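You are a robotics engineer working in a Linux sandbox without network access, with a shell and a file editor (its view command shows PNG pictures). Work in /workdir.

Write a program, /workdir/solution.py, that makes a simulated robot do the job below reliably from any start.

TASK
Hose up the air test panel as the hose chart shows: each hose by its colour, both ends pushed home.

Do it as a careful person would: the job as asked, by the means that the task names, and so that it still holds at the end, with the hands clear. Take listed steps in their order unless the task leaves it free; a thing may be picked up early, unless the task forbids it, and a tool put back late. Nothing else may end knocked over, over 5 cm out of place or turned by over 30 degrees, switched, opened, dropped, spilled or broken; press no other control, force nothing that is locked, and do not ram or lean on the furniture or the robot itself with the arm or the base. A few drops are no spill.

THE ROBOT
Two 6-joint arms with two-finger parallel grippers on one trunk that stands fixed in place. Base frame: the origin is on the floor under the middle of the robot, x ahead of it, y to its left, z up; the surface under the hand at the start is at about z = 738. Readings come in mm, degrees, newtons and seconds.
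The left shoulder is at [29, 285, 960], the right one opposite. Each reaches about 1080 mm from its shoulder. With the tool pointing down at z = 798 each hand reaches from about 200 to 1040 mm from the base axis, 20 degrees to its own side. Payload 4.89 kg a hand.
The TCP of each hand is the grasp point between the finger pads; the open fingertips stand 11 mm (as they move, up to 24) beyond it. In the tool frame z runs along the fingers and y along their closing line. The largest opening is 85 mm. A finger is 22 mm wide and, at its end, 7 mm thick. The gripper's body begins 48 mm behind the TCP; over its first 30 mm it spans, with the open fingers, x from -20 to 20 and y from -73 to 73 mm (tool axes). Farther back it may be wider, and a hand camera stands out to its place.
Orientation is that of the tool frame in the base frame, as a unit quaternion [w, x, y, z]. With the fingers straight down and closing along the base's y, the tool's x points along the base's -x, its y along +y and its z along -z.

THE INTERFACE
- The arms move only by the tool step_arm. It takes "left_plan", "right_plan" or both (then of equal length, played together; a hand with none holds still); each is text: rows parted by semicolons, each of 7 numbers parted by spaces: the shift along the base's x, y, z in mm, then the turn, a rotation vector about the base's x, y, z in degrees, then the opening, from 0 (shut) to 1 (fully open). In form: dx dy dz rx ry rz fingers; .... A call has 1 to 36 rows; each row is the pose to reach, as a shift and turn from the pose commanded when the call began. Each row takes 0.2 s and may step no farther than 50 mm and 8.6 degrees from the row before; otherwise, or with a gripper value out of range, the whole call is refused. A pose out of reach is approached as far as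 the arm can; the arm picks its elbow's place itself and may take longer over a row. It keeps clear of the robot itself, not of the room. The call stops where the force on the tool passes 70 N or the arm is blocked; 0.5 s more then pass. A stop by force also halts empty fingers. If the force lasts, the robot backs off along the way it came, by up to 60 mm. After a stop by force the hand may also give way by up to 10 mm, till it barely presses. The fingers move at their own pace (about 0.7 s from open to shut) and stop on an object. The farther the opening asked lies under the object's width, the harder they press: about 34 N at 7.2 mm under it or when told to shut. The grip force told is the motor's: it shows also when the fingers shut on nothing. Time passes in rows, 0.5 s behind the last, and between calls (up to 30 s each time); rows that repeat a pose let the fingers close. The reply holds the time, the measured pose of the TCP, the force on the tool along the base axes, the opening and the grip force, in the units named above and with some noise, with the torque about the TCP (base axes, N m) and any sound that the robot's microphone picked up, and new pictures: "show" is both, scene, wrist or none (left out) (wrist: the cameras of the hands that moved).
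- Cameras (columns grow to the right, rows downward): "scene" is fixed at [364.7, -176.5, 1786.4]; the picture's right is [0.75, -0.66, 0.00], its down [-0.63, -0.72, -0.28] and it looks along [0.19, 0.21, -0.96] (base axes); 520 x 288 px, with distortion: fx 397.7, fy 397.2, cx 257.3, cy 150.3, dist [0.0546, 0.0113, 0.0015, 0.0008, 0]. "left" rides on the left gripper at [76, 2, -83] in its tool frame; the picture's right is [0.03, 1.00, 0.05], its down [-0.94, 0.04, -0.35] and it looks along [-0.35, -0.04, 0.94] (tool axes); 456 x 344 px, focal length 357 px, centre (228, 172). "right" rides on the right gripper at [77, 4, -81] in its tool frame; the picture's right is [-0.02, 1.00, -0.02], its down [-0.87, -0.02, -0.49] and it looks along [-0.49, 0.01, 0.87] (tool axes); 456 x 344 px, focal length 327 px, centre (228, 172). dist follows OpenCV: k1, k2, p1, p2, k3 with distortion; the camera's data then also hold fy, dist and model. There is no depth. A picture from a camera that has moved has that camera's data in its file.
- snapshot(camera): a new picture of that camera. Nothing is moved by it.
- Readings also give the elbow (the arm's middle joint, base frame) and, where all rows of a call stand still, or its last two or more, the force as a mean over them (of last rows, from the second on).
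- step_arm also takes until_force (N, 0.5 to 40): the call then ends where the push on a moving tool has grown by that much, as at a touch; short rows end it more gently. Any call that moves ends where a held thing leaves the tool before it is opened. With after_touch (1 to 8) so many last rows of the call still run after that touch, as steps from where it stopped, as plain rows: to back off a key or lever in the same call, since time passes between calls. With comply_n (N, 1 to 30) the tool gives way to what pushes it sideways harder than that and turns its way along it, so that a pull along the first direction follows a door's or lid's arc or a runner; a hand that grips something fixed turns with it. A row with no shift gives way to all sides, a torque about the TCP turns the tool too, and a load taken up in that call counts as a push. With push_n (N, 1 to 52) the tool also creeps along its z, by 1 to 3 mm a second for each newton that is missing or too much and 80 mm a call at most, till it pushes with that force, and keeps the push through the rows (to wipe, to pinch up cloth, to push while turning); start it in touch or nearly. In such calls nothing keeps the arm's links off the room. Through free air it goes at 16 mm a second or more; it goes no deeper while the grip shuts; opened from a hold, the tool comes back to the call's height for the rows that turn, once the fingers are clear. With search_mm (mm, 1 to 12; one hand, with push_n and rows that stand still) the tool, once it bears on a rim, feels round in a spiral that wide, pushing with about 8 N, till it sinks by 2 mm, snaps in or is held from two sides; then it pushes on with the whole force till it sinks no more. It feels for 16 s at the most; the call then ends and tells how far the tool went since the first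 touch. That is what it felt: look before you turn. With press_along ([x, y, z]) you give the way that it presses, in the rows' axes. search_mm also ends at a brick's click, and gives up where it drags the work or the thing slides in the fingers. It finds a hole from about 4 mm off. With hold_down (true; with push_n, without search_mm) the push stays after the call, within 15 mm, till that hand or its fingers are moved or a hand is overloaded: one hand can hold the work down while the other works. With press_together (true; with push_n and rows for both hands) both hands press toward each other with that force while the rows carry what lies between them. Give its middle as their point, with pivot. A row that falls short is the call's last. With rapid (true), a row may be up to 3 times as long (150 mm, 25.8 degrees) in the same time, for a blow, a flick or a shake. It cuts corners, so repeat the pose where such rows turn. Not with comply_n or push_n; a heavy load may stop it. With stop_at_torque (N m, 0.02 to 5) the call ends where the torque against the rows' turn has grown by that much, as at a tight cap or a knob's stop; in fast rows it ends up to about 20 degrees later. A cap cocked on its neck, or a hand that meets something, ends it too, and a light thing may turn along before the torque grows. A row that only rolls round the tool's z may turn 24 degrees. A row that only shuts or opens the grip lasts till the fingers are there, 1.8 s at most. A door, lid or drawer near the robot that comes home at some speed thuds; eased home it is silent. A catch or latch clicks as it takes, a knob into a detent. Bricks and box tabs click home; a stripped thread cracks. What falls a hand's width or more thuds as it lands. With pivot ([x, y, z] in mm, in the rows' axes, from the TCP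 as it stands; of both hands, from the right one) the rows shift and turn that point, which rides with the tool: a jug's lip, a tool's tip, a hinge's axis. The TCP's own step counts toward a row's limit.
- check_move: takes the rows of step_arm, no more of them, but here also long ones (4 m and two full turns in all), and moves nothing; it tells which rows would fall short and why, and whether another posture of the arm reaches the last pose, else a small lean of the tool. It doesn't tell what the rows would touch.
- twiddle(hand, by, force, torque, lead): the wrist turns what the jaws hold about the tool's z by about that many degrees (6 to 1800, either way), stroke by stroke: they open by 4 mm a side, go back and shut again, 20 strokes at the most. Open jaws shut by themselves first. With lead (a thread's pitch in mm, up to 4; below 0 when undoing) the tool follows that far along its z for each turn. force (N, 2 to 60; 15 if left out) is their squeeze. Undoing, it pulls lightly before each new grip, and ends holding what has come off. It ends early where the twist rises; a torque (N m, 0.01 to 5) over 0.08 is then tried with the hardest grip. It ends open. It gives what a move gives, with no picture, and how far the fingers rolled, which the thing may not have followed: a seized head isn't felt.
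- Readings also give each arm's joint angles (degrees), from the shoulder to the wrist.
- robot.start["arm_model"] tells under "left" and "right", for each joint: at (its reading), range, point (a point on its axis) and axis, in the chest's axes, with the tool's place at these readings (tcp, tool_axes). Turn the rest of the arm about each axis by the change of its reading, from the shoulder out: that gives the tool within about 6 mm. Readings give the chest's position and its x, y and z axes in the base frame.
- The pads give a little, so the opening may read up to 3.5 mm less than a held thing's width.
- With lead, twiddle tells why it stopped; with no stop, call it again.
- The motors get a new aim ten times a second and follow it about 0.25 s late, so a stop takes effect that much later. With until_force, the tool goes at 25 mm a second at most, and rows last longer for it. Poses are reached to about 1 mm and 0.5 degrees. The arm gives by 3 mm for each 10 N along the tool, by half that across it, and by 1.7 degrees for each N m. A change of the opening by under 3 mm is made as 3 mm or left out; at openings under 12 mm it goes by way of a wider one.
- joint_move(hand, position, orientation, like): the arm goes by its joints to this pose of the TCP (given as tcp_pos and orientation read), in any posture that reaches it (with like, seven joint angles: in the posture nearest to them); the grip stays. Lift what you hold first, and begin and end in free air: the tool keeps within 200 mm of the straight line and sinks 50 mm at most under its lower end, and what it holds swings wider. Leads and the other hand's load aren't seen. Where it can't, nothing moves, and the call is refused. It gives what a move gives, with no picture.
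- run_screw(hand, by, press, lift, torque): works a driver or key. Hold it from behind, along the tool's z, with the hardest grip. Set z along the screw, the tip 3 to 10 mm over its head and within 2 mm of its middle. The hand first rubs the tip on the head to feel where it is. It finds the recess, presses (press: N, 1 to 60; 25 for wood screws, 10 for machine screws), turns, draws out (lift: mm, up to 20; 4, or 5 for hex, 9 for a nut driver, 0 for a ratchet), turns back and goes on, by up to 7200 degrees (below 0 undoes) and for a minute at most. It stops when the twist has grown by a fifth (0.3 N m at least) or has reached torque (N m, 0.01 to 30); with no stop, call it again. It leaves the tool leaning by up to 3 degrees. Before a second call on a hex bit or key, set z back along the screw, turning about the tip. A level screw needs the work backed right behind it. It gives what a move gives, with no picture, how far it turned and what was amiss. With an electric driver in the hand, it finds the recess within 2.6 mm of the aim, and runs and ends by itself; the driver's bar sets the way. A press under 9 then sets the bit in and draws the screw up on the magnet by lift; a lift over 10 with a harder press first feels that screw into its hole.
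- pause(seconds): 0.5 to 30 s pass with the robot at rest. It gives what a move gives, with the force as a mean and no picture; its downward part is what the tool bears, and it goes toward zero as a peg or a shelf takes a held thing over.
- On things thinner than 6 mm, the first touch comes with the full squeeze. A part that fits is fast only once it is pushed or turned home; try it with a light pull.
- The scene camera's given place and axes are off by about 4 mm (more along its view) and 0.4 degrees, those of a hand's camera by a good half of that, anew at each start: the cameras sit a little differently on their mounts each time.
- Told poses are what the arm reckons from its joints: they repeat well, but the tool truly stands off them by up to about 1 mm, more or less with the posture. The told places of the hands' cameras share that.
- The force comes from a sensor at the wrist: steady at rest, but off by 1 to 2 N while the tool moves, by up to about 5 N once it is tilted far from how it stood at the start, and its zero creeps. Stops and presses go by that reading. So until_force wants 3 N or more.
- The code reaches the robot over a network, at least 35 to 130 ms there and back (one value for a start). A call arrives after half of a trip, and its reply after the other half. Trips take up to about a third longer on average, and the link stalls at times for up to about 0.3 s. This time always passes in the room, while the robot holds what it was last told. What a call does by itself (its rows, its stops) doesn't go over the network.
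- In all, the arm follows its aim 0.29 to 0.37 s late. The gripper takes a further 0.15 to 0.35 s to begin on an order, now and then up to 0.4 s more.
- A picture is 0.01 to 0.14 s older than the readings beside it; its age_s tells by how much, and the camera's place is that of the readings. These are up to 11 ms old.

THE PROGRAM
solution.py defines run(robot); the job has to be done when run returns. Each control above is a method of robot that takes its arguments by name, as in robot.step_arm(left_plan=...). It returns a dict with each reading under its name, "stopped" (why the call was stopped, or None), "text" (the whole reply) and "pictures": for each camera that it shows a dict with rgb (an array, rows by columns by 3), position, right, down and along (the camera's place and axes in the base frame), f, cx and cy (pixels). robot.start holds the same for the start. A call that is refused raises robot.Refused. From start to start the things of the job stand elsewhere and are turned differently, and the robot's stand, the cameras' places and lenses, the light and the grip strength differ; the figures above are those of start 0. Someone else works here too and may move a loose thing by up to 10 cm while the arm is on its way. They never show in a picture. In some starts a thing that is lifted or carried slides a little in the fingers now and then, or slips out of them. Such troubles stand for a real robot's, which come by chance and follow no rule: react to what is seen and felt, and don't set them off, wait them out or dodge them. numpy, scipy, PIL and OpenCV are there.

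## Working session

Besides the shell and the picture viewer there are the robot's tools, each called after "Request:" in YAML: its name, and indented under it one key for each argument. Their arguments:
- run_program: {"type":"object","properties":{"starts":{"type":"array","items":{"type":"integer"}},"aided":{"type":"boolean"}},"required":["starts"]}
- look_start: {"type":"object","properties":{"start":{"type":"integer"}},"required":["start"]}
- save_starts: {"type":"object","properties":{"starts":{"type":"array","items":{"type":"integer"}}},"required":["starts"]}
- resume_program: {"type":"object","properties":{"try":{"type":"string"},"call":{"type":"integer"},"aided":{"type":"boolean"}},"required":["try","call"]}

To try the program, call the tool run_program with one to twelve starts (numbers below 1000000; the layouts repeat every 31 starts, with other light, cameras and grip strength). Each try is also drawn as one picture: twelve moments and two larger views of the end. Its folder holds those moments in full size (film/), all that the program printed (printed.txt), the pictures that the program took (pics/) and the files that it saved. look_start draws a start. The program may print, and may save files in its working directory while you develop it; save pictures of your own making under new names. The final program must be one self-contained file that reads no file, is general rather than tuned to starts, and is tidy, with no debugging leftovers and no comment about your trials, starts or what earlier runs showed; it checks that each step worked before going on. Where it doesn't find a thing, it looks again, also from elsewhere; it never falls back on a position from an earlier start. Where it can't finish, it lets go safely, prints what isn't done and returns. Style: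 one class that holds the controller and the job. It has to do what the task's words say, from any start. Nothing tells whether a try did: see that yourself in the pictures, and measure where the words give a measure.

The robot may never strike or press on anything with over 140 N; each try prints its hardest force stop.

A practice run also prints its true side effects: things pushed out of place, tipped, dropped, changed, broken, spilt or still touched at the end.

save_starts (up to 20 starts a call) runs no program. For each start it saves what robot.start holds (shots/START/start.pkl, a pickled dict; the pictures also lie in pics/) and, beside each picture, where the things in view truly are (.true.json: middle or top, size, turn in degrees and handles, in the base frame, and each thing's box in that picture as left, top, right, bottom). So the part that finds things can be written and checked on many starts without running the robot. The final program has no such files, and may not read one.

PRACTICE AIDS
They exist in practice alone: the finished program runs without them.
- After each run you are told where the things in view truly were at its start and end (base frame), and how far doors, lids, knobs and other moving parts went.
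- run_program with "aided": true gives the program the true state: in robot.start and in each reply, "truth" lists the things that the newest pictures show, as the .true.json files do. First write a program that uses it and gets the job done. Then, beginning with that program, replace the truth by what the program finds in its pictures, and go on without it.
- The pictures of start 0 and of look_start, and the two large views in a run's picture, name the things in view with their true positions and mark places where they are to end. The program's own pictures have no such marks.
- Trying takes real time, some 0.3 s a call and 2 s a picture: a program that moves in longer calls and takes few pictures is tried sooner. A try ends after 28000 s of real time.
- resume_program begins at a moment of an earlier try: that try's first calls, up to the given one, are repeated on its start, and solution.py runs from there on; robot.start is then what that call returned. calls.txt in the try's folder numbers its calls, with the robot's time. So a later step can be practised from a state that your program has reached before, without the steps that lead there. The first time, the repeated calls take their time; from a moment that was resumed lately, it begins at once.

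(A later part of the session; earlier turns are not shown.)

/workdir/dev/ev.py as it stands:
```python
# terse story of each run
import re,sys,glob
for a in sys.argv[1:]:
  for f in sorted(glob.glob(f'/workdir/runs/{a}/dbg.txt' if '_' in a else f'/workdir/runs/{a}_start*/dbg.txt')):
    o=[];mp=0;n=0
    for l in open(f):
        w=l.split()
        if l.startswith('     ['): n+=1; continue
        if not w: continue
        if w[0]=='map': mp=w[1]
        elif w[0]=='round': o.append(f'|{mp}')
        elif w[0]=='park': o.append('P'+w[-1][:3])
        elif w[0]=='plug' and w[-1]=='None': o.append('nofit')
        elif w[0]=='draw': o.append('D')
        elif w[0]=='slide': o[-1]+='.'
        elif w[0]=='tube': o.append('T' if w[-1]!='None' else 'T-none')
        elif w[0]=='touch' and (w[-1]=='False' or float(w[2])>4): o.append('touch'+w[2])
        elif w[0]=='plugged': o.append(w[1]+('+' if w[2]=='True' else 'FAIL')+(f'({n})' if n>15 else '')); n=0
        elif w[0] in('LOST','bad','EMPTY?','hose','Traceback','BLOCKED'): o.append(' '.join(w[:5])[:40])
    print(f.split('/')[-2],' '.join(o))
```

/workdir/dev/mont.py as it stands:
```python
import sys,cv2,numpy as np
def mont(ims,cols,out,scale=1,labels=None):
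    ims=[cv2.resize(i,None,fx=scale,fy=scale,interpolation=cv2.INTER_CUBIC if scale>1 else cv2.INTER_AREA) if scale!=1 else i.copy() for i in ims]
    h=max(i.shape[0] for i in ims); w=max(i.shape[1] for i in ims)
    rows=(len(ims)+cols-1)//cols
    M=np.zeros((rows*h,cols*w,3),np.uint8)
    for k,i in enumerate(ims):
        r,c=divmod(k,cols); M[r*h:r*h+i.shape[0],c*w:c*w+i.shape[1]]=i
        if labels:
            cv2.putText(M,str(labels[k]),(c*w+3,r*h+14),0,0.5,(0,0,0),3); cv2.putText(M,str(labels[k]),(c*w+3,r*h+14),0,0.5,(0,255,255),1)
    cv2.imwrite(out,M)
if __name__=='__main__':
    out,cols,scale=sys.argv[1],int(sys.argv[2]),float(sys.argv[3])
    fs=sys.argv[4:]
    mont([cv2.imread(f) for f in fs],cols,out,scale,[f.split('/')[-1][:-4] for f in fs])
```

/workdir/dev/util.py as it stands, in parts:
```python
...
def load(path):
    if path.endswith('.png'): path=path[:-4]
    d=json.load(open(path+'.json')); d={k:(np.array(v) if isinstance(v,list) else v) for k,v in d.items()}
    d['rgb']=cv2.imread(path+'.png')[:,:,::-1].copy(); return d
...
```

Request:
run_program:
  starts: [5,6,7,8,9,11,0,1]
  aided: true

```text
start 5: the program ran to its end; ended at 1513 s after 640 calls; force stops 0; side effects: none; picture: runs/022_start5/film.png
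truly, at the start (base frame, mm): green air hose middle [676.0, 188.0, 758.0]; green hose plug middle [720.0, 277.0, 752.0], turned 170.0 degrees; green hose plug middle [681.0, 286.0, 753.0], turned 160.0 degrees; blue air hose middle [599.0, 185.0, 755.0]; blue hose plug middle [698.0, 183.0, 753.0], turned -109.0 degrees; blue hose plug middle [687.0, 140.0, 752.0], turned -99.0 degrees; black air hose middle [625.0, 31.0, 748.0]; black hose plug middle [713.0, 82.0, 752.0], turned -77.0 degrees; black hose plug middle [726.0, 23.0, 752.0], turned -77.0 degrees; yellow air hose middle [559.0, -12.0, 748.0]; yellow hose plug middle [594.0, 96.0, 752.0], turned -36.0 degrees; yellow hose plug middle [673.0, -2.0, 752.0], turned -68.0 degrees; red air hose middle [670.0, -283.0, 748.0]; red hose plug middle [699.0, -185.0, 752.0], turned -33.0 degrees; red hose plug middle [740.0, -213.0, 752.0], turned -27.0 degrees; black regulator bonnet middle [640.0, -397.0, 785.0], turned -49.0 degrees
truly, at the end (base frame, mm): green air hose middle [689.0, -37.0, 788.0]; green hose plug middle [786.0, -116.0, 789.0], turned 95.0 degrees; green hose plug middle [769.0, 58.0, 789.0], turned 95.0 degrees; blue air hose middle [652.0, 304.0, 780.0]; blue hose plug middle [751.0, 253.0, 789.0], turned 94.0 degrees; blue hose plug middle [740.0, 372.0, 789.0], turned 96.0 degrees; black air hose middle [691.0, -201.0, 765.0]; black hose plug middle [770.0, -130.0, 752.0], turned -67.0 degrees; black hose plug middle [796.0, -220.0, 789.0], turned -85.0 degrees; yellow air hose middle [667.0, 220.0, 783.0]; yellow hose plug middle [745.0, 322.0, 789.0], turned -84.0 degrees; yellow hose plug middle [762.0, 133.0, 789.0], turned -86.0 degrees; red air hose middle [679.0, 96.0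, 785.0]; red hose plug middle [757.0, 198.0, 789.0], turned -84.0 degrees; red hose plug middle [774.0, 9.0, 789.0], turned -86.0 degrees; brass spring seat middle [725.0, -346.0, 763.0], turned -91.0 degrees
EXC
filled [0, 1, 2, 3, 4, 5, 6, 8, 9] calls 641

start 6: the program ran to its end; ended at 1433 s after 633 calls; force stops 0; side effects: none; picture: runs/022_start6/film.png
truly, at the start (base frame, mm): green air hose middle [547.0, 347.0, 755.0]; green hose plug middle [650.0, 357.0, 756.0], turned -103.0 degrees; green hose plug middle [629.0, 283.0, 756.0], turned -110.0 degrees; blue air hose middle [595.0, 267.0, 753.0]; blue hose plug middle [708.0, 254.0, 756.0], turned -117.0 degrees; blue hose plug middle [596.0, 152.0, 756.0], turned 165.0 degrees; black air hose middle [628.0, -12.0, 752.0]; black hose plug middle [649.0, 90.0, 755.0], turned -30.0 degrees; black hose plug middle [727.0, 33.0, 755.0], turned -56.0 degrees; yellow air hose middle [653.0, -66.0, 763.0]; yellow hose plug middle [747.0, -52.0, 756.0], turned -96.0 degrees; yellow hose plug middle [743.0, -73.0, 755.0], turned -76.0 degrees; red air hose middle [547.0, -91.0, 752.0]; red hose plug middle [641.0, -81.0, 755.0], turned -100.0 degrees; red hose plug middle [644.0, -102.0, 755.0], turned -82.0 degrees; black regulator bonnet middle [646.0, -319.0, 786.0], turned -62.0 degrees
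truly, at the end (base frame, mm): green air hose middle [681.0, -23.0, 787.0]; green hose plug middle [766.0, 67.0, 793.0], turned -87.0 degrees; green hose plug middle [773.0, -107.0, 793.0], turned -89.0 degrees; blue air hose middle [664.0, 309.0, 786.0]; blue hose plug middle [754.0, 382.0, 793.0], turned -87.0 degrees; blue hose plug middle [758.0, 262.0, 793.0], turned -88.0 degrees; black air hose middle [686.0, -126.0, 790.0]; black hose plug middle [770.0, -33.0, 793.0], turned -88.0 degrees; black hose plug middle [777.0, -212.0, 793.0], turned -88.0 degrees; yellow air hose middle [673.0, 235.0, 789.0]; yellow hose plug middle [756.0, 332.0, 793.0], turned -87.0 degrees; yellow hose plug middle [763.0, 143.0, 793.0], turned -89.0 degrees; red air hose middle [678.0, 110.0, 789.0]; red hose plug middle [760.0, 207.0, 793.0], turned -87.0 degrees; red hose plug middle [768.0, 18.0, 793.0], turned -89.0 degrees; red adjusting cap middle [607.0, -486.0, 758.0], turned -118.0 degrees
filled [0, 1, 2, 3, 4, 5, 6, 7, 8, 9] calls 634

start 7: the program ran to its end; ended at 1067 s after 500 calls; force stops 0; side effects: none; picture: runs/022_start7/film.png
truly, at the start (base frame, mm): green air hose middle [560.0, 215.0, 749.0]; green hose plug middle [610.0, 304.0, 752.0], turned -51.0 degrees; green hose plug middle [653.0, 252.0, 752.0], turned -44.0 degrees; blue air hose middle [496.0, 94.0, 749.0]; blue hose plug middle [591.0, 125.0, 752.0], turned -89.0 degrees; blue hose plug middle [591.0, 65.0, 752.0], turned -89.0 degrees; black air hose middle [613.0, -10.0, 749.0]; black hose plug middle [693.0, 50.0, 752.0], turned -71.0 degrees; black hose plug middle [713.0, -7.0, 752.0], turned -71.0 degrees; yellow air hose middle [611.0, -191.0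, 749.0]; yellow hose plug middle [631.0, -90.0, 752.0], turned -28.0 degrees; yellow hose plug middle [701.0, -137.0, 752.0], turned -42.0 degrees; red air hose middle [585.0, -249.0, 752.0]; red hose plug middle [686.0, -197.0, 753.0], turned -82.0 degrees; red hose plug middle [667.0, -329.0, 752.0], turned -116.0 degrees; black regulator bonnet middle [724.0, -460.0, 785.0], turned -83.0 degrees
truly, at the end (base frame, mm): green air hose middle [668.0, -90.0, 783.0]; green hose plug middle [744.0, 6.0, 790.0], turned -83.0 degrees; green hose plug middle [765.0, -167.0, 790.0], turned -84.0 degrees; blue air hose middle [622.0, 249.0, 777.0]; blue hose plug middle [706.0, 319.0, 790.0], turned -83.0 degrees; blue hose plug middle [721.0, 201.0, 790.0], turned -84.0 degrees; black air hose middle [681.0, -192.0, 786.0]; black hose plug middle [756.0, -93.0, 790.0], turned -83.0 degrees; black hose plug middle [778.0, -271.0, 790.0], turned -84.0 degrees; yellow air hose middle [640.0, 165.0, 782.0]; yellow hose plug middle [712.0, 270.0, 790.0], turned -83.0 degrees; yellow hose plug middle [735.0, 81.0, 790.0], turned -84.0 degrees; red air hose middle [655.0, 41.0, 782.0]; red hose plug middle [727.0, 145.0, 790.0], turned -82.0 degrees; red hose plug middle [750.0, -43.0, 790.0], turned -84.0 degrees; red adjusting cap middle [622.0, -563.0, 756.0], turned -83.0 degrees
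filled [0, 1, 2, 3, 4, 5, 6, 7, 8, 9] calls 501

start 8: the program ran to its end; ended at 1519 s after 694 calls; force stops 0; side effects: none; picture: runs/022_start8/film.png
truly, at the start (base frame, mm): green air hose middle [581.0, 379.0, 752.0]; green hose plug middle [663.0, 317.0, 755.0], turned -151.0 degrees; green hose plug middle [613.0, 289.0, 755.0], turned -128.0 degrees; blue air hose middle [569.0, 127.0, 752.0]; blue hose plug middle [650.0, 190.0, 755.0], turned -71.0 degrees; blue hose plug middle [670.0, 128.0, 755.0], turned -71.0 degrees; black air hose middle [535.0, -16.0, 752.0]; black hose plug middle [600.0, 48.0, 755.0], turned -50.0 degrees; black hose plug middle [636.0, 10.0, 755.0], turned -46.0 degrees; yellow air hose middle [547.0, -69.0, 756.0]; yellow hose plug middle [657.0, -82.0, 756.0], turned -101.0 degrees; yellow hose plug middle [589.0, -165.0, 755.0], turned -137.0 degrees; red air hose middle [586.0, -279.0, 752.0]; red hose plug middle [647.0, -196.0, 755.0], turned -56.0 degrees; red hose plug middle [684.0, -252.0, 755.0], turned -55.0 degrees; black regulator bonnet middle [605.0, -403.0, 785.0], turned -56.0 degrees
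truly, at the end (base frame, mm): green air hose middle [623.0, -97.0, 790.0]; green hose plug middle [710.0, -9.0, 793.0], turned -89.0 degrees; green hose plug middle [712.0, -184.0, 793.0], turned -90.0 degrees; blue air hose middle [613.0, 244.0, 779.0]; blue hose plug middle [705.0, 306.0, 793.0], turned -89.0 degrees; blue hose plug middle [707.0, 186.0, 793.0], turned -90.0 degrees; black air hose middle [620.0, -244.0, 767.0]; black hose plug middle [686.0, -252.0, 759.0], turned -88.0 degrees; black hose plug middle [714.0, -289.0, 792.0], turned -89.0 degrees; yellow air hose middle [622.0, 162.0, 784.0]; yellow hose plug middle [706.0, 255.0, 793.0], turned -87.0 degrees; yellow hose plug middle [709.0, 66.0, 793.0], turned -90.0 degrees; red air hose middle [623.0, 35.0, 786.0]; red hose plug middle [708.0, 131.0, 793.0], turned -88.0 degrees; red hose plug middle [711.0, -59.0, 793.0], turned -90.0 degrees; black regulator bonnet middle [605.0, -403.0, 785.0], turned -56.0 degrees
EXC
filled [0, 1, 2, 3, 4, 5, 6, 8, 9] calls 695

start 9: the program ran to its end; ended at 1009 s after 476 calls; force stops 0; side effects: none; picture: runs/022_start9/film.png
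truly, at the start (base frame, mm): green air hose middle [626.0, 262.0, 738.0]; green hose plug middle [735.0, 242.0, 741.0], turned -91.0 degrees; green hose plug middle [649.0, 163.0, 741.0], turned -147.0 degrees; blue air hose middle [693.0, 50.0, 738.0]; blue hose plug middle [717.0, 146.0, 741.0], turned -31.0 degrees; blue hose plug middle [750.0, 128.0, 741.0], turned -14.0 degrees; black air hose middle [725.0, 30.0, 748.0]; black hose plug middle [800.0, 111.0, 742.0], turned -55.0 degrees; black hose plug middle [828.0, -5.0, 742.0], turned -91.0 degrees; yellow air hose middle [694.0, -210.0, 741.0]; yellow hose plug middle [718.0, -117.0, 741.0], turned -33.0 degrees; yellow hose plug middle [753.0, -130.0, 741.0], turned -21.0 degrees; red air hose middle [705.0, -234.0, 751.0]; red hose plug middle [788.0, -226.0, 742.0], turned 115.0 degrees; red hose plug middle [801.0, -249.0, 742.0], turned 66.0 degrees; black regulator bonnet middle [724.0, -429.0, 771.0], turned -50.0 degrees
truly, at the end (base frame, mm): green air hose middle [756.0, -112.0, 777.0]; green hose plug middle [839.0, -20.0, 779.0], turned -86.0 degrees; green hose plug middle [850.0, -194.0, 779.0], turned -87.0 degrees; blue air hose middle [730.0, 230.0, 765.0]; blue hose plug middle [819.0, 294.0, 778.0], turned -86.0 degrees; blue hose plug middle [827.0, 175.0, 779.0], turned -86.0 degrees; black air hose middle [765.0, -214.0, 787.0]; black hose plug middle [845.0, -120.0, 778.0], turned -86.0 degrees; black hose plug middle [857.0, -299.0, 778.0], turned -87.0 degrees; yellow air hose middle [743.0, 144.0, 771.0]; yellow hose plug middle [822.0, 244.0, 778.0], turned -85.0 degrees; yellow hose plug middle [834.0, 55.0, 779.0], turned -87.0 degrees; red air hose middle [751.0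, 18.0, 775.0]; red hose plug middle [842.0, -70.0, 778.0], turned 93.0 degrees; red hose plug middle [830.0, 120.0, 779.0], turned 94.0 degrees; thrust bearing middle [700.0, -515.0, 738.0], turned -95.0 degrees
filled [0, 1, 2, 3, 4, 5, 6, 7, 8, 9] calls 477

start 11: the program ran to its end; ended at 1519 s after 667 calls; force stops 0; side effects: none; picture: runs/022_start11/film.png
truly, at the start (base frame, mm): green air hose middle [882.0, 313.0, 739.0]; green hose plug middle [878.0, 215.0, 741.0], turned 162.0 degrees; green hose plug middle [842.0, 227.0, 741.0], turned 173.0 degrees; blue air hose middle [762.0, 159.0, 739.0]; blue hose plug middle [859.0, 135.0, 741.0], turned -122.0 degrees; blue hose plug middle [828.0, 84.0, 741.0], turned -121.0 degrees; black air hose middle [666.0, 12.0, 739.0]; black hose plug middle [760.0, 52.0, 741.0], turned -84.0 degrees; black hose plug middle [763.0, -20.0, 741.0], turned -91.0 degrees; yellow air hose middle [697.0, -33.0, 741.0]; yellow hose plug middle [797.0, -13.0, 741.0], turned -110.0 degrees; yellow hose plug middle [782.0, -89.0, 741.0], turned -95.0 degrees; red air hose middle [656.0, -238.0, 739.0]; red hose plug middle [739.0, -289.0, 741.0], turned -140.0 degrees; red hose plug middle [701.0, -328.0, 741.0], turned -137.0 degrees; black regulator bonnet middle [613.0, -379.0, 773.0], turned -108.0 degrees
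truly, at the end (base frame, mm): green air hose middle [757.0, -107.0, 776.0]; green hose plug middle [861.0, -41.0, 779.0], turned -102.0 degrees; green hose plug middle [824.0, -211.0, 780.0], turned -103.0 degrees; blue air hose middle [825.0, 228.0, 768.0]; blue hose plug middle [928.0, 267.0, 779.0], turned -102.0 degrees; blue hose plug middle [903.0, 150.0, 780.0], turned -103.0 degrees; black air hose middle [709.0, -269.0, 758.0]; black hose plug middle [805.0, -248.0, 742.0], turned -96.0 degrees; black hose plug middle [801.0, -314.0, 779.0], turned -102.0 degrees; yellow air hose middle [815.0, 144.0, 772.0]; yellow hose plug middle [917.0, 219.0, 779.0], turned -103.0 degrees; yellow hose plug middle [877.0, 33.0, 780.0], turned -103.0 degrees; red air hose middle [788.0, 22.0, 774.0]; red hose plug middle [891.0, 96.0, 779.0], turned -102.0 degrees; red hose plug middle [850.0, -89.0, 780.0], turned -103.0 degrees; black regulator bonnet middle [613.0, -379.0, 773.0], turned -108.0 degrees
EXC
filled [0, 1, 2, 3, 4, 5, 6, 8, 9] calls 668

start 0: the program ran to its end; ended at 1253 s after 601 calls; force stops 1, the hardest at 70 N; side effects: none; picture: runs/022_start0/film.png
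truly, at the start (base frame, mm): green air hose middle [573.0, 293.0, 743.0]; green hose plug middle [678.0, 315.0, 746.0], turned -111.0 degrees; green hose plug middle [647.0, 208.0, 746.0], turned -115.0 degrees; blue air hose middle [566.0, 141.0, 743.0]; blue hose plug middle [662.0, 175.0, 746.0], turned -88.0 degrees; blue hose plug middle [664.0, 115.0, 746.0], turned -88.0 degrees; black air hose middle [515.0, -68.0, 746.0]; black hose plug middle [590.0, 5.0, 746.0], turned -63.0 degrees; black hose plug middle [616.0, -61.0, 747.0], turned -68.0 degrees; yellow air hose middle [557.0, -82.0, 746.0]; yellow hose plug middle [627.0, -141.0, 747.0], turned -146.0 degrees; yellow hose plug middle [604.0, -173.0, 746.0], turned -146.0 degrees; red air hose middle [436.0, -177.0, 743.0]; red hose plug middle [534.0, -153.0, 746.0], turned -94.0 degrees; red hose plug middle [531.0, -213.0, 746.0], turned -93.0 degrees; black regulator bonnet middle [513.0, -420.0, 778.0], turned -145.0 degrees
truly, at the end (base frame, mm): green air hose middle [618.0, -123.0, 778.0]; green hose plug middle [712.0, -41.0, 783.0], turned -94.0 degrees; green hose plug middle [700.0, -216.0, 783.0], turned -95.0 degrees; blue air hose middle [637.0, 219.0, 769.0]; blue hose plug middle [734.0, 273.0, 783.0], turned -94.0 degrees; blue hose plug middle [726.0, 153.0, 783.0], turned -95.0 degrees; black air hose middle [611.0, -224.0, 780.0]; black hose plug middle [705.0, -141.0, 783.0], turned -94.0 degrees; black hose plug middle [692.0, -320.0, 783.0], turned -95.0 degrees; yellow air hose middle [639.0, 136.0, 774.0]; yellow hose plug middle [731.0, 223.0, 784.0], turned -94.0 degrees; yellow hose plug middle [717.0, 34.0, 783.0], turned -95.0 degrees; red air hose middle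 [629.0, 10.0, 777.0]; red hose plug middle [722.0, 98.0, 783.0], turned -93.0 degrees; red hose plug middle [708.0, -91.0, 783.0], turned -95.0 degrees; black regulator bonnet middle [513.0, -420.0, 778.0], turned -145.0 degrees
filled [0, 1, 2, 3, 4, 5, 6, 7, 8, 9] calls 602

start 1: the program ran to its end; ended at 1511 s after 686 calls; force stops 1, the hardest at 70 N; side effects: none; picture: runs/022_start1/film.png
truly, at the start (base frame, mm): green air hose middle [664.0, 209.0, 740.0]; green hose plug middle [682.0, 308.0, 740.0], turned -27.0 degrees; green hose plug middle [729.0, 287.0, 740.0], turned -23.0 degrees; blue air hose middle [689.0, 147.0, 736.0]; blue hose plug middle [786.0, 124.0, 740.0], turned -123.0 degrees; blue hose plug middle [759.0, 66.0, 740.0], turned -124.0 degrees; black air hose middle [661.0, -11.0, 736.0]; black hose plug middle [757.0, 24.0, 740.0], turned -87.0 degrees; black hose plug middle [760.0, -36.0, 740.0], turned -87.0 degrees; yellow air hose middle [569.0, -40.0, 739.0]; yellow hose plug middle [670.0, -20.0, 741.0], turned -95.0 degrees; yellow hose plug middle [663.0, -83.0, 740.0], turned -98.0 degrees; red air hose middle [639.0, -316.0, 736.0]; red hose plug middle [670.0, -225.0, 740.0], turned -36.0 degrees; red hose plug middle [698.0, -234.0, 740.0], turned -21.0 degrees
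truly, at the end (base frame, mm): green air hose middle [732.0, -113.0, 773.0]; green hose plug middle [814.0, -17.0, 777.0], turned -85.0 degrees; green hose plug middle [830.0, -192.0, 777.0], turned -85.0 degrees; blue air hose middle [698.0, 228.0, 763.0]; blue hose plug middle [787.0, 296.0, 777.0], turned -85.0 degrees; blue hose plug middle [797.0, 177.0, 777.0], turned -86.0 degrees; black air hose middle [720.0, -291.0, 753.0]; black hose plug middle [757.0, -185.0, 740.0], turned -39.0 degrees; black hose plug middle [839.0, -296.0, 777.0], turned -85.0 degrees; yellow air hose middle [712.0, 144.0, 769.0]; yellow hose plug middle [791.0, 246.0, 777.0], turned -84.0 degrees; yellow hose plug middle [808.0, 57.0, 777.0], turned -85.0 degrees; red air hose middle [723.0, 20.0, 770.0]; red hose plug middle [802.0, 122.0, 777.0], turned -84.0 degrees; red hose plug middle [819.0, -67.0, 777.0], turned -87.0 degrees; hose chart middle [1012.0, 65.0, 868.0], turned -84.0 degrees
EXC
filled [0, 1, 2, 3, 4, 5, 6, 8, 9] calls 687
```

```bash
cd /workdir && python3 dev/ev.py 022
```

```text
022_start0 |0 Pgre |1 2+ |2 0+ |3 Pbla |4 4+ |5 D...... 1+(16) |7 6+ |8 D.. BLOCKED sliding [-0.5 0.4 3.6] |10 D BLOCKED sliding [ 0.8 -0.1 |12 Pred T |14 3+ |15 8+ |16 5+ |17 9+ |18 D... BLOCKED sliding [0.6 0.5 0.3] |20 D BLOCKED sliding [ 0.7 -1. |22 Pbla T |24 D BLOCKED sliding [ 1. -1.4 |26 D BLOCKED sliding [ 0.7 -0.8 |28 Pbla T |30 7+
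022_start1 |0 Pgre |1 2+ |2 0+ |3 Pyel |4 Pbla |5 Pyel |6 4+ |7 D.. BLOCKED sliding [0.6 3.4 1.3] |9 Pgre |10 Pbla |11 D BLOCKED sliding [0.7 3. 3. |13 Pyel T |15 1+ |16 6+(36) |17 Pbla T |19 D.. BLOCKED sliding [ 1.9 4.2 |21 Pbla |22 D BLOCKED sliding [1.6 3.4 0.3] |24 Pred T |26 3+ |27 8+ |28 D... BLOCKED sliding [-0.6 1.7 1.3] |30 D BLOCKED sliding [-0.4 1. 1.2] |32 Pgre T |34 5+ |35 9+ |36 Traceback (most recent call last):
022_start11 |0 Pgre |1 2+ |2 0+ |3 Pyel touch9.1 |4 Pyel |5 Pbla |6 4+ |7 D... 1+(27) |9 6+ |10 D BLOCKED sliding [ 0.1 -0.4 |12 D BLOCKED sliding [-0.4 0.5 4.1] |14 Pred T |16 3+ |17 8+ |18 D BLOCKED sliding [ 1.3 -1. |20 D BLOCKED sliding [ 1.3 -0.8 |22 Pgre T |24 5+ |25 9+ |26 D BLOCKED sliding [ 2.1 -0.8 |28 D BLOCKED sliding [ 1.6 -1.5 |30 Pbla T |32 D BLOCKED sliding [ 1.2 -1. |34 D BLOCKED sliding [ 1. -1. |36 Pbla T |38 D BLOCKED sliding [ 0.8 -0.8 |40 D BLOCKED sliding [ 1.3 -0.3 |42 Pbla T |44 Traceback (most recent call last):
022_start5 |0 Pgre |1 Pblu T touch5.4 |3 Pblu T |5 2+ |6 0+ |7 Pyel |8 4+ |9 D BLOCKED sliding [ 0.3 -0.1 |11 Pbla |12 D BLOCKED sliding [ 0.2 -0.3 |14 Pyel T |16 Pbla |17 Pbla T |19 1+ |20 Pred |21 LOST 0.0 6FAIL LOST 0.0 |22 6+(18) |23 D BLOCKED sliding [-0.1 -0.3 0.4] |25 D BLOCKED sliding [0.2 0.1 0.1] |27 Pred T |29 3+ |30 8+ |31 D BLOCKED sliding [2.2 0. 1.1] |33 D BLOCKED sliding [ 2.4 -0.5 |35 Pgre T |37 5+ |38 9+ |39 Traceback (most recent call last):
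022_start6 |0 Pgre |1 2+ |2 0+ |3 Pyel T |5 4+ |6 D. BLOCKED sliding [-1.6 1.9 2.7] |8 D BLOCKED sliding [-0.6 1.4 0.6] |10 Pyel T |12 Pbla |13 1+ |14 6+ |15 D BLOCKED sliding [-1. 1.2 2.4] |17 D BLOCKED sliding [-0.8 1. 0.7] |19 Pred T |21 3+ |22 8+ |23 D BLOCKED sliding [-1.6 1.3 2.6] |25 D BLOCKED sliding [0.3 1.4 1.7] |27 Pgre T |29 D BLOCKED sliding [-2.6 1. 2. |31 D BLOCKED sliding [-0.6 0.5 0.8] |33 Pgre T |35 5+ |36 9+ |37 D..... 7+
022_start7 |0 Pgre |1 2+ |2 0+ |3 Pred |4 Pbla |5 4+ |6 D.. 1+ |8 6+ |9 D BLOCKED sliding [0. 0.5 2.6] |11 D BLOCKED sliding [0. 0.2 0.9] |13 Pred T |15 3+ |16 8+ |17 5+ |18 9+ |19 D. BLOCKED sliding [-0.2 0.5 2.8] |21 D.. 7+
022_start8 |0 Pgre |1 2+ |2 0+ |3 Pyel |4 Pbla |5 4+ |6 D....... bad slide |8 D... 1+ |10 6+ |11 D BLOCKED sliding [-1.3 0.9 1.6] |13 D BLOCKED sliding [-1.2 1.1 3. |15 Pred T |17 3+ |18 8+ |19 5+ |20 9+ |21 D....... bad slide |23 D....... bad slide |25 Pbla T |27 D....... bad slide |29 D....... bad slide |31 Pbla T |33 touch4.8 |34 Traceback (most recent call last):
022_start9 |0 Pgre |1 Pbla |2 2+ |3 0+ |4 Pred T |6 4+ |7 D.. 1+ |9 6+ |10 3+ |11 8+ |12 D.... 5+ |14 9+ |15 D..... 7+
```

```bash
cd /workdir && sed -i "s/o.append(' '.join(w\[:5\])\[:40\])/o.append(' '.join(w[:3])[:14])/" dev/ev.py; python3 - <<'E'
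import pickle,collections,re,numpy as np
C=collections.Counter()
for st in (5,11,0):
    L=pickle.load(open(f'/workdir/runs/022_start{st}/log.pkl','rb')); n=0
    for i,o in enumerate(L):
        if 'call' in o and o['call'][1].get('until_force')==10:
            C[re.sub(r'[\d.]+','#',str(o['stopped']))[:150]]+=1
            if o['stopped'] and n<2:
                n+=1; h='left' if 'left_plan' in o['call'][1] else 'right'
                print(st,i,o['stopped'],'| plan',o['call'][1][h+'_plan'].split(';')[-1],'| went',np.round(np.subtract(o[h+'_tcp_pos'],L[i-1][h+'_tcp_pos']),1))
        if 'call' in o and o.get('stopped') and '70' in str(o['stopped']): print('FS',st,i,o['stopped'])
print(C)
E
grep -h "slide\|draw" runs/022_start8/dbg.txt | head -21; grep -h "slide\|draw\|BLOCK" runs/022_start0/dbg.txt | head -12
```

```text
5 203 stopped in row 8 (left hand): the force on the tool changed by as much as was asked; the commanded pose now lies on the row's line, as far along as the tool got | plan 39.346 3.738 0.000 0.000 0.000 0.000 0.259 | went [27.3  2.7  1.1]
5 237 stopped in row 5 (left hand): the force on the tool changed by as much as was asked; the commanded pose now lies on the row's line, as far along as the tool got | plan 38.696 3.676 0.000 0.000 0.000 0.000 0.259 | went [14.3  1.7  0.6]
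11 319 stopped in row 9 (left hand): the force on the tool changed by as much as was asked; the commanded pose now lies on the row's line, as far along as the tool got | plan 37.518 -8.175 0.000 0.000 0.000 0.000 0.259 | went [32.7 -7.6  1.1]
11 333 stopped in row 7 (left hand): the force on the tool changed by as much as was asked; the commanded pose now lies on the row's line, as far along as the tool got | plan 38.158 -8.314 0.000 0.000 0.000 0.000 0.259 | went [21.5 -4.3  0.2]
0 289 stopped in row 3 (left hand): the force on the tool changed by as much as was asked; the commanded pose now lies on the row's line, as far along as the tool got | plan 19.951 -1.398 0.000 0.000 0.000 0.000 0.259 | went [ 1.   0.3 -0.3]
0 303 stopped in row 6 (left hand): the force on the tool changed by as much as was asked; the commanded pose now lies on the row's line, as far along as the tool got | plan 39.627 -2.777 0.000 0.000 0.000 0.000 0.259 | went [19.1 -2.5  1.2]
FS 0 459 stopped in row 4 (right hand): the force on the tool passed its limit at 70 N (the readings are from after the stop); the commanded pose is now the measured one
Counter({'None': 38, "stopped in row # (right hand): the force on the tool changed by as much as was asked; the commanded pose now lies on the row's line, as far along as t": 14, "stopped in row # (left hand): the force on the tool changed by as much as was asked; the commanded pose now lies on the row's line, as far along as th": 8})
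  draw yellow (array([157,  87]), array([123,  53])) 180.15328987550765
   slide [162.24  49.44] 31 width 5.2 lead None true [47.17  5.48]
   slide [162.24  29.44] 31 width 5.2 lead None true [29.27 16.48]
   slide [162.24   9.44] 31 width 4.8 lead None true [23.54 46.48]
   slide [162.24   8.  ] 31 width 4.8 lead None true [23.45 48.48]
   slide [162.24   8.  ] 31 width 4.8 lead None true [24.37 49.48]
   slide [162.24   8.  ] 31 width 4.8 lead None true [24.37 49.48]
   slide [162.24   8.  ] 31 width 4.8 lead None true [24.37 49.48]
  bad slide
  draw yellow (array([168,  62]), array([128,  26])) 180.15328987550765
   slide [156.64  16.99] 42 width 14.8 lead 11.75 true [12.46  3.05]
   slide [148.75   8.28] 42 width 14.5 lead -3.0 true [-1.38  1.05]
   slide [150.76  10.51] 42 width 14.8 lead 0.75 true [1.62 1.05]
  draw red (array([285,  71]), array([266,  17])) 302.67542969498
  draw red (array([296,  80]), array([285,  10])) 302.67542969498
  draw black (array([518,  60]), array([503,   9])) 542.5278545197131
   slide [541.93  14.97] 1 width 4.8 lead None true [ 9.24 67.28]
   slide [541.93   8.  ] 1 width 4.8 lead None true [ 4.33 74.28]
   slide [541.93   8.  ] 1 width 4.8 lead None true [ 4.08 76.28]
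   slide [541.93   8.  ] 1 width 4.8 lead None true [ 3.89 77.28]
   slide [541.93   8.  ] 1 width 4.8 lead None true [ 3.92 77.28]
  draw yellow (array([182, 114]), array([140,  73])) 179.94495465477607
   slide [158.84  67.83] 37 width 13.2 lead -12.5 true [23.88 -3.07]
   slide [166.38  77.8 ] 37 width 5.2 lead None true [36.92  2.93]
   slide [166.38  57.8 ] 37 width 8.0 lead None true [29.43 -2.07]
   slide [166.38  37.8 ] 37 width 16.0 lead 5.0 true [ 13.95 -13.07]
   slide [163.36  33.81] 37 width 16.0 lead 6.75 true [  9.04 -10.07]
   slide [159.29  28.43] 37 width 14.8 lead 3.5 true [ 4.36 -2.07]
  draw red (array([283, 100]), array([250,  51])) 302.3836375933325
   slide [291.93  50.37] 17 width 4.8 lead None true [44.1  10.63]
   slide [291.93  30.37] 17 width 4.8 lead None true [23.56 12.63]
  BLOCKED sliding [-0.5  0.4  3.6]
  draw red (array([289,  66]), array([277,   9])) 302.3836375933325
```

```bash
cd /workdir/dev && cat > t23.py <<'E'
from t9 import *
from mont import mont
D=pickle.load(open('/tmp/inhand.pkl','rb')); ims=[];lab=[]; seen=set()
for o in D:
    k=(o['run'],o['g']['colour'])
    if not o['low'] and k in [('016_start7','black'),('016_start8','green'),('016_start9','red'),('016_start11','yellow'),('016_start6','yellow'),('016_start4','red')] and k not in seen:
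        seen.add(k); ims.append(o['v']['rgb'][:,:,::-1]); lab.append(k[0][9:])
mont(ims,3,'/workdir/dev/a.png',0.8,lab)
E
python3 t23.py; cd ..; python3 - <<'E'
import pickle,numpy as np
for st in (0,1):
    L=pickle.load(open(f'/workdir/runs/022_start{st}/log.pkl','rb'))
    for i,o in enumerate(L):
        if 'passed its limit' in str(o.get('stopped')):
            for j in range(i-1,i+2):
                k=L[j]['call'][1]; print(st,j,{a:(b.split(';')[-1] if isinstance(b,str) else b) for a,b in k.items()},L[j].get('right_tcp_pos'),L[j].get('left_tcp_pos'),L[j].get('right_force'))
E
grep "round" runs/022_start0/dbg.txt | sed -n 15,18p; grep "round" runs/022_start1/dbg.txt | sed -n 13,16p
```

```text
0 458 {'show': 'none', 'right_plan': '2.478 -0.396 0.591 0.000 0.000 0.000 0.000'} [677.8, -319.4, 803.4] [428.7, 520.2, 1080.5] [-44.3, 0.5, 0.7]
0 459 {'show': 'none', 'right_plan': '2.464 -0.603 0.620 0.000 0.000 0.000 0.000'} [682.2, -319.8, 803.2] [429.5, 520.0, 1080.2] [-1.4, -0.8, 0.8]
0 460 {'show': 'none', 'right_plan': '-0.791 0.217 -0.297 -0.296 -0.853 -0.230 0.000'} [681.8, -319.7, 802.8] [429.6, 519.9, 1080.2] [-0.6, -0.4, 0.7]
1 579 {'show': 'none', 'right_plan': '19.924 1.737 0.000 0.000 0.000 0.000 0.259', 'until_force': 10} [781.6, -128.0, 759.3] [429.7, 519.7, 1080.3] [-0.7, 0.7, 0.1]
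1 580 {'show': 'none', 'right_plan': '0.000 0.000 0.000 0.000 0.000 0.000 0.000'} [780.4, -128.3, 761.6] [429.7, 519.7, 1080.3] [-0.7, 0.2, 4.6]
1 581 {'camera': 'right'} None None None
round black 7 call 465 t 938.8
round black 7 call 491 t 994.8
round black 7 call 505 t 1031.9
round black 7 call 521 t 1071.2
round yellow 1 call 299 t 698.9
round red 6 call 333 t 762.6
round red 3 call 403 t 885.4
round red 3 call 421 t 934.9
```

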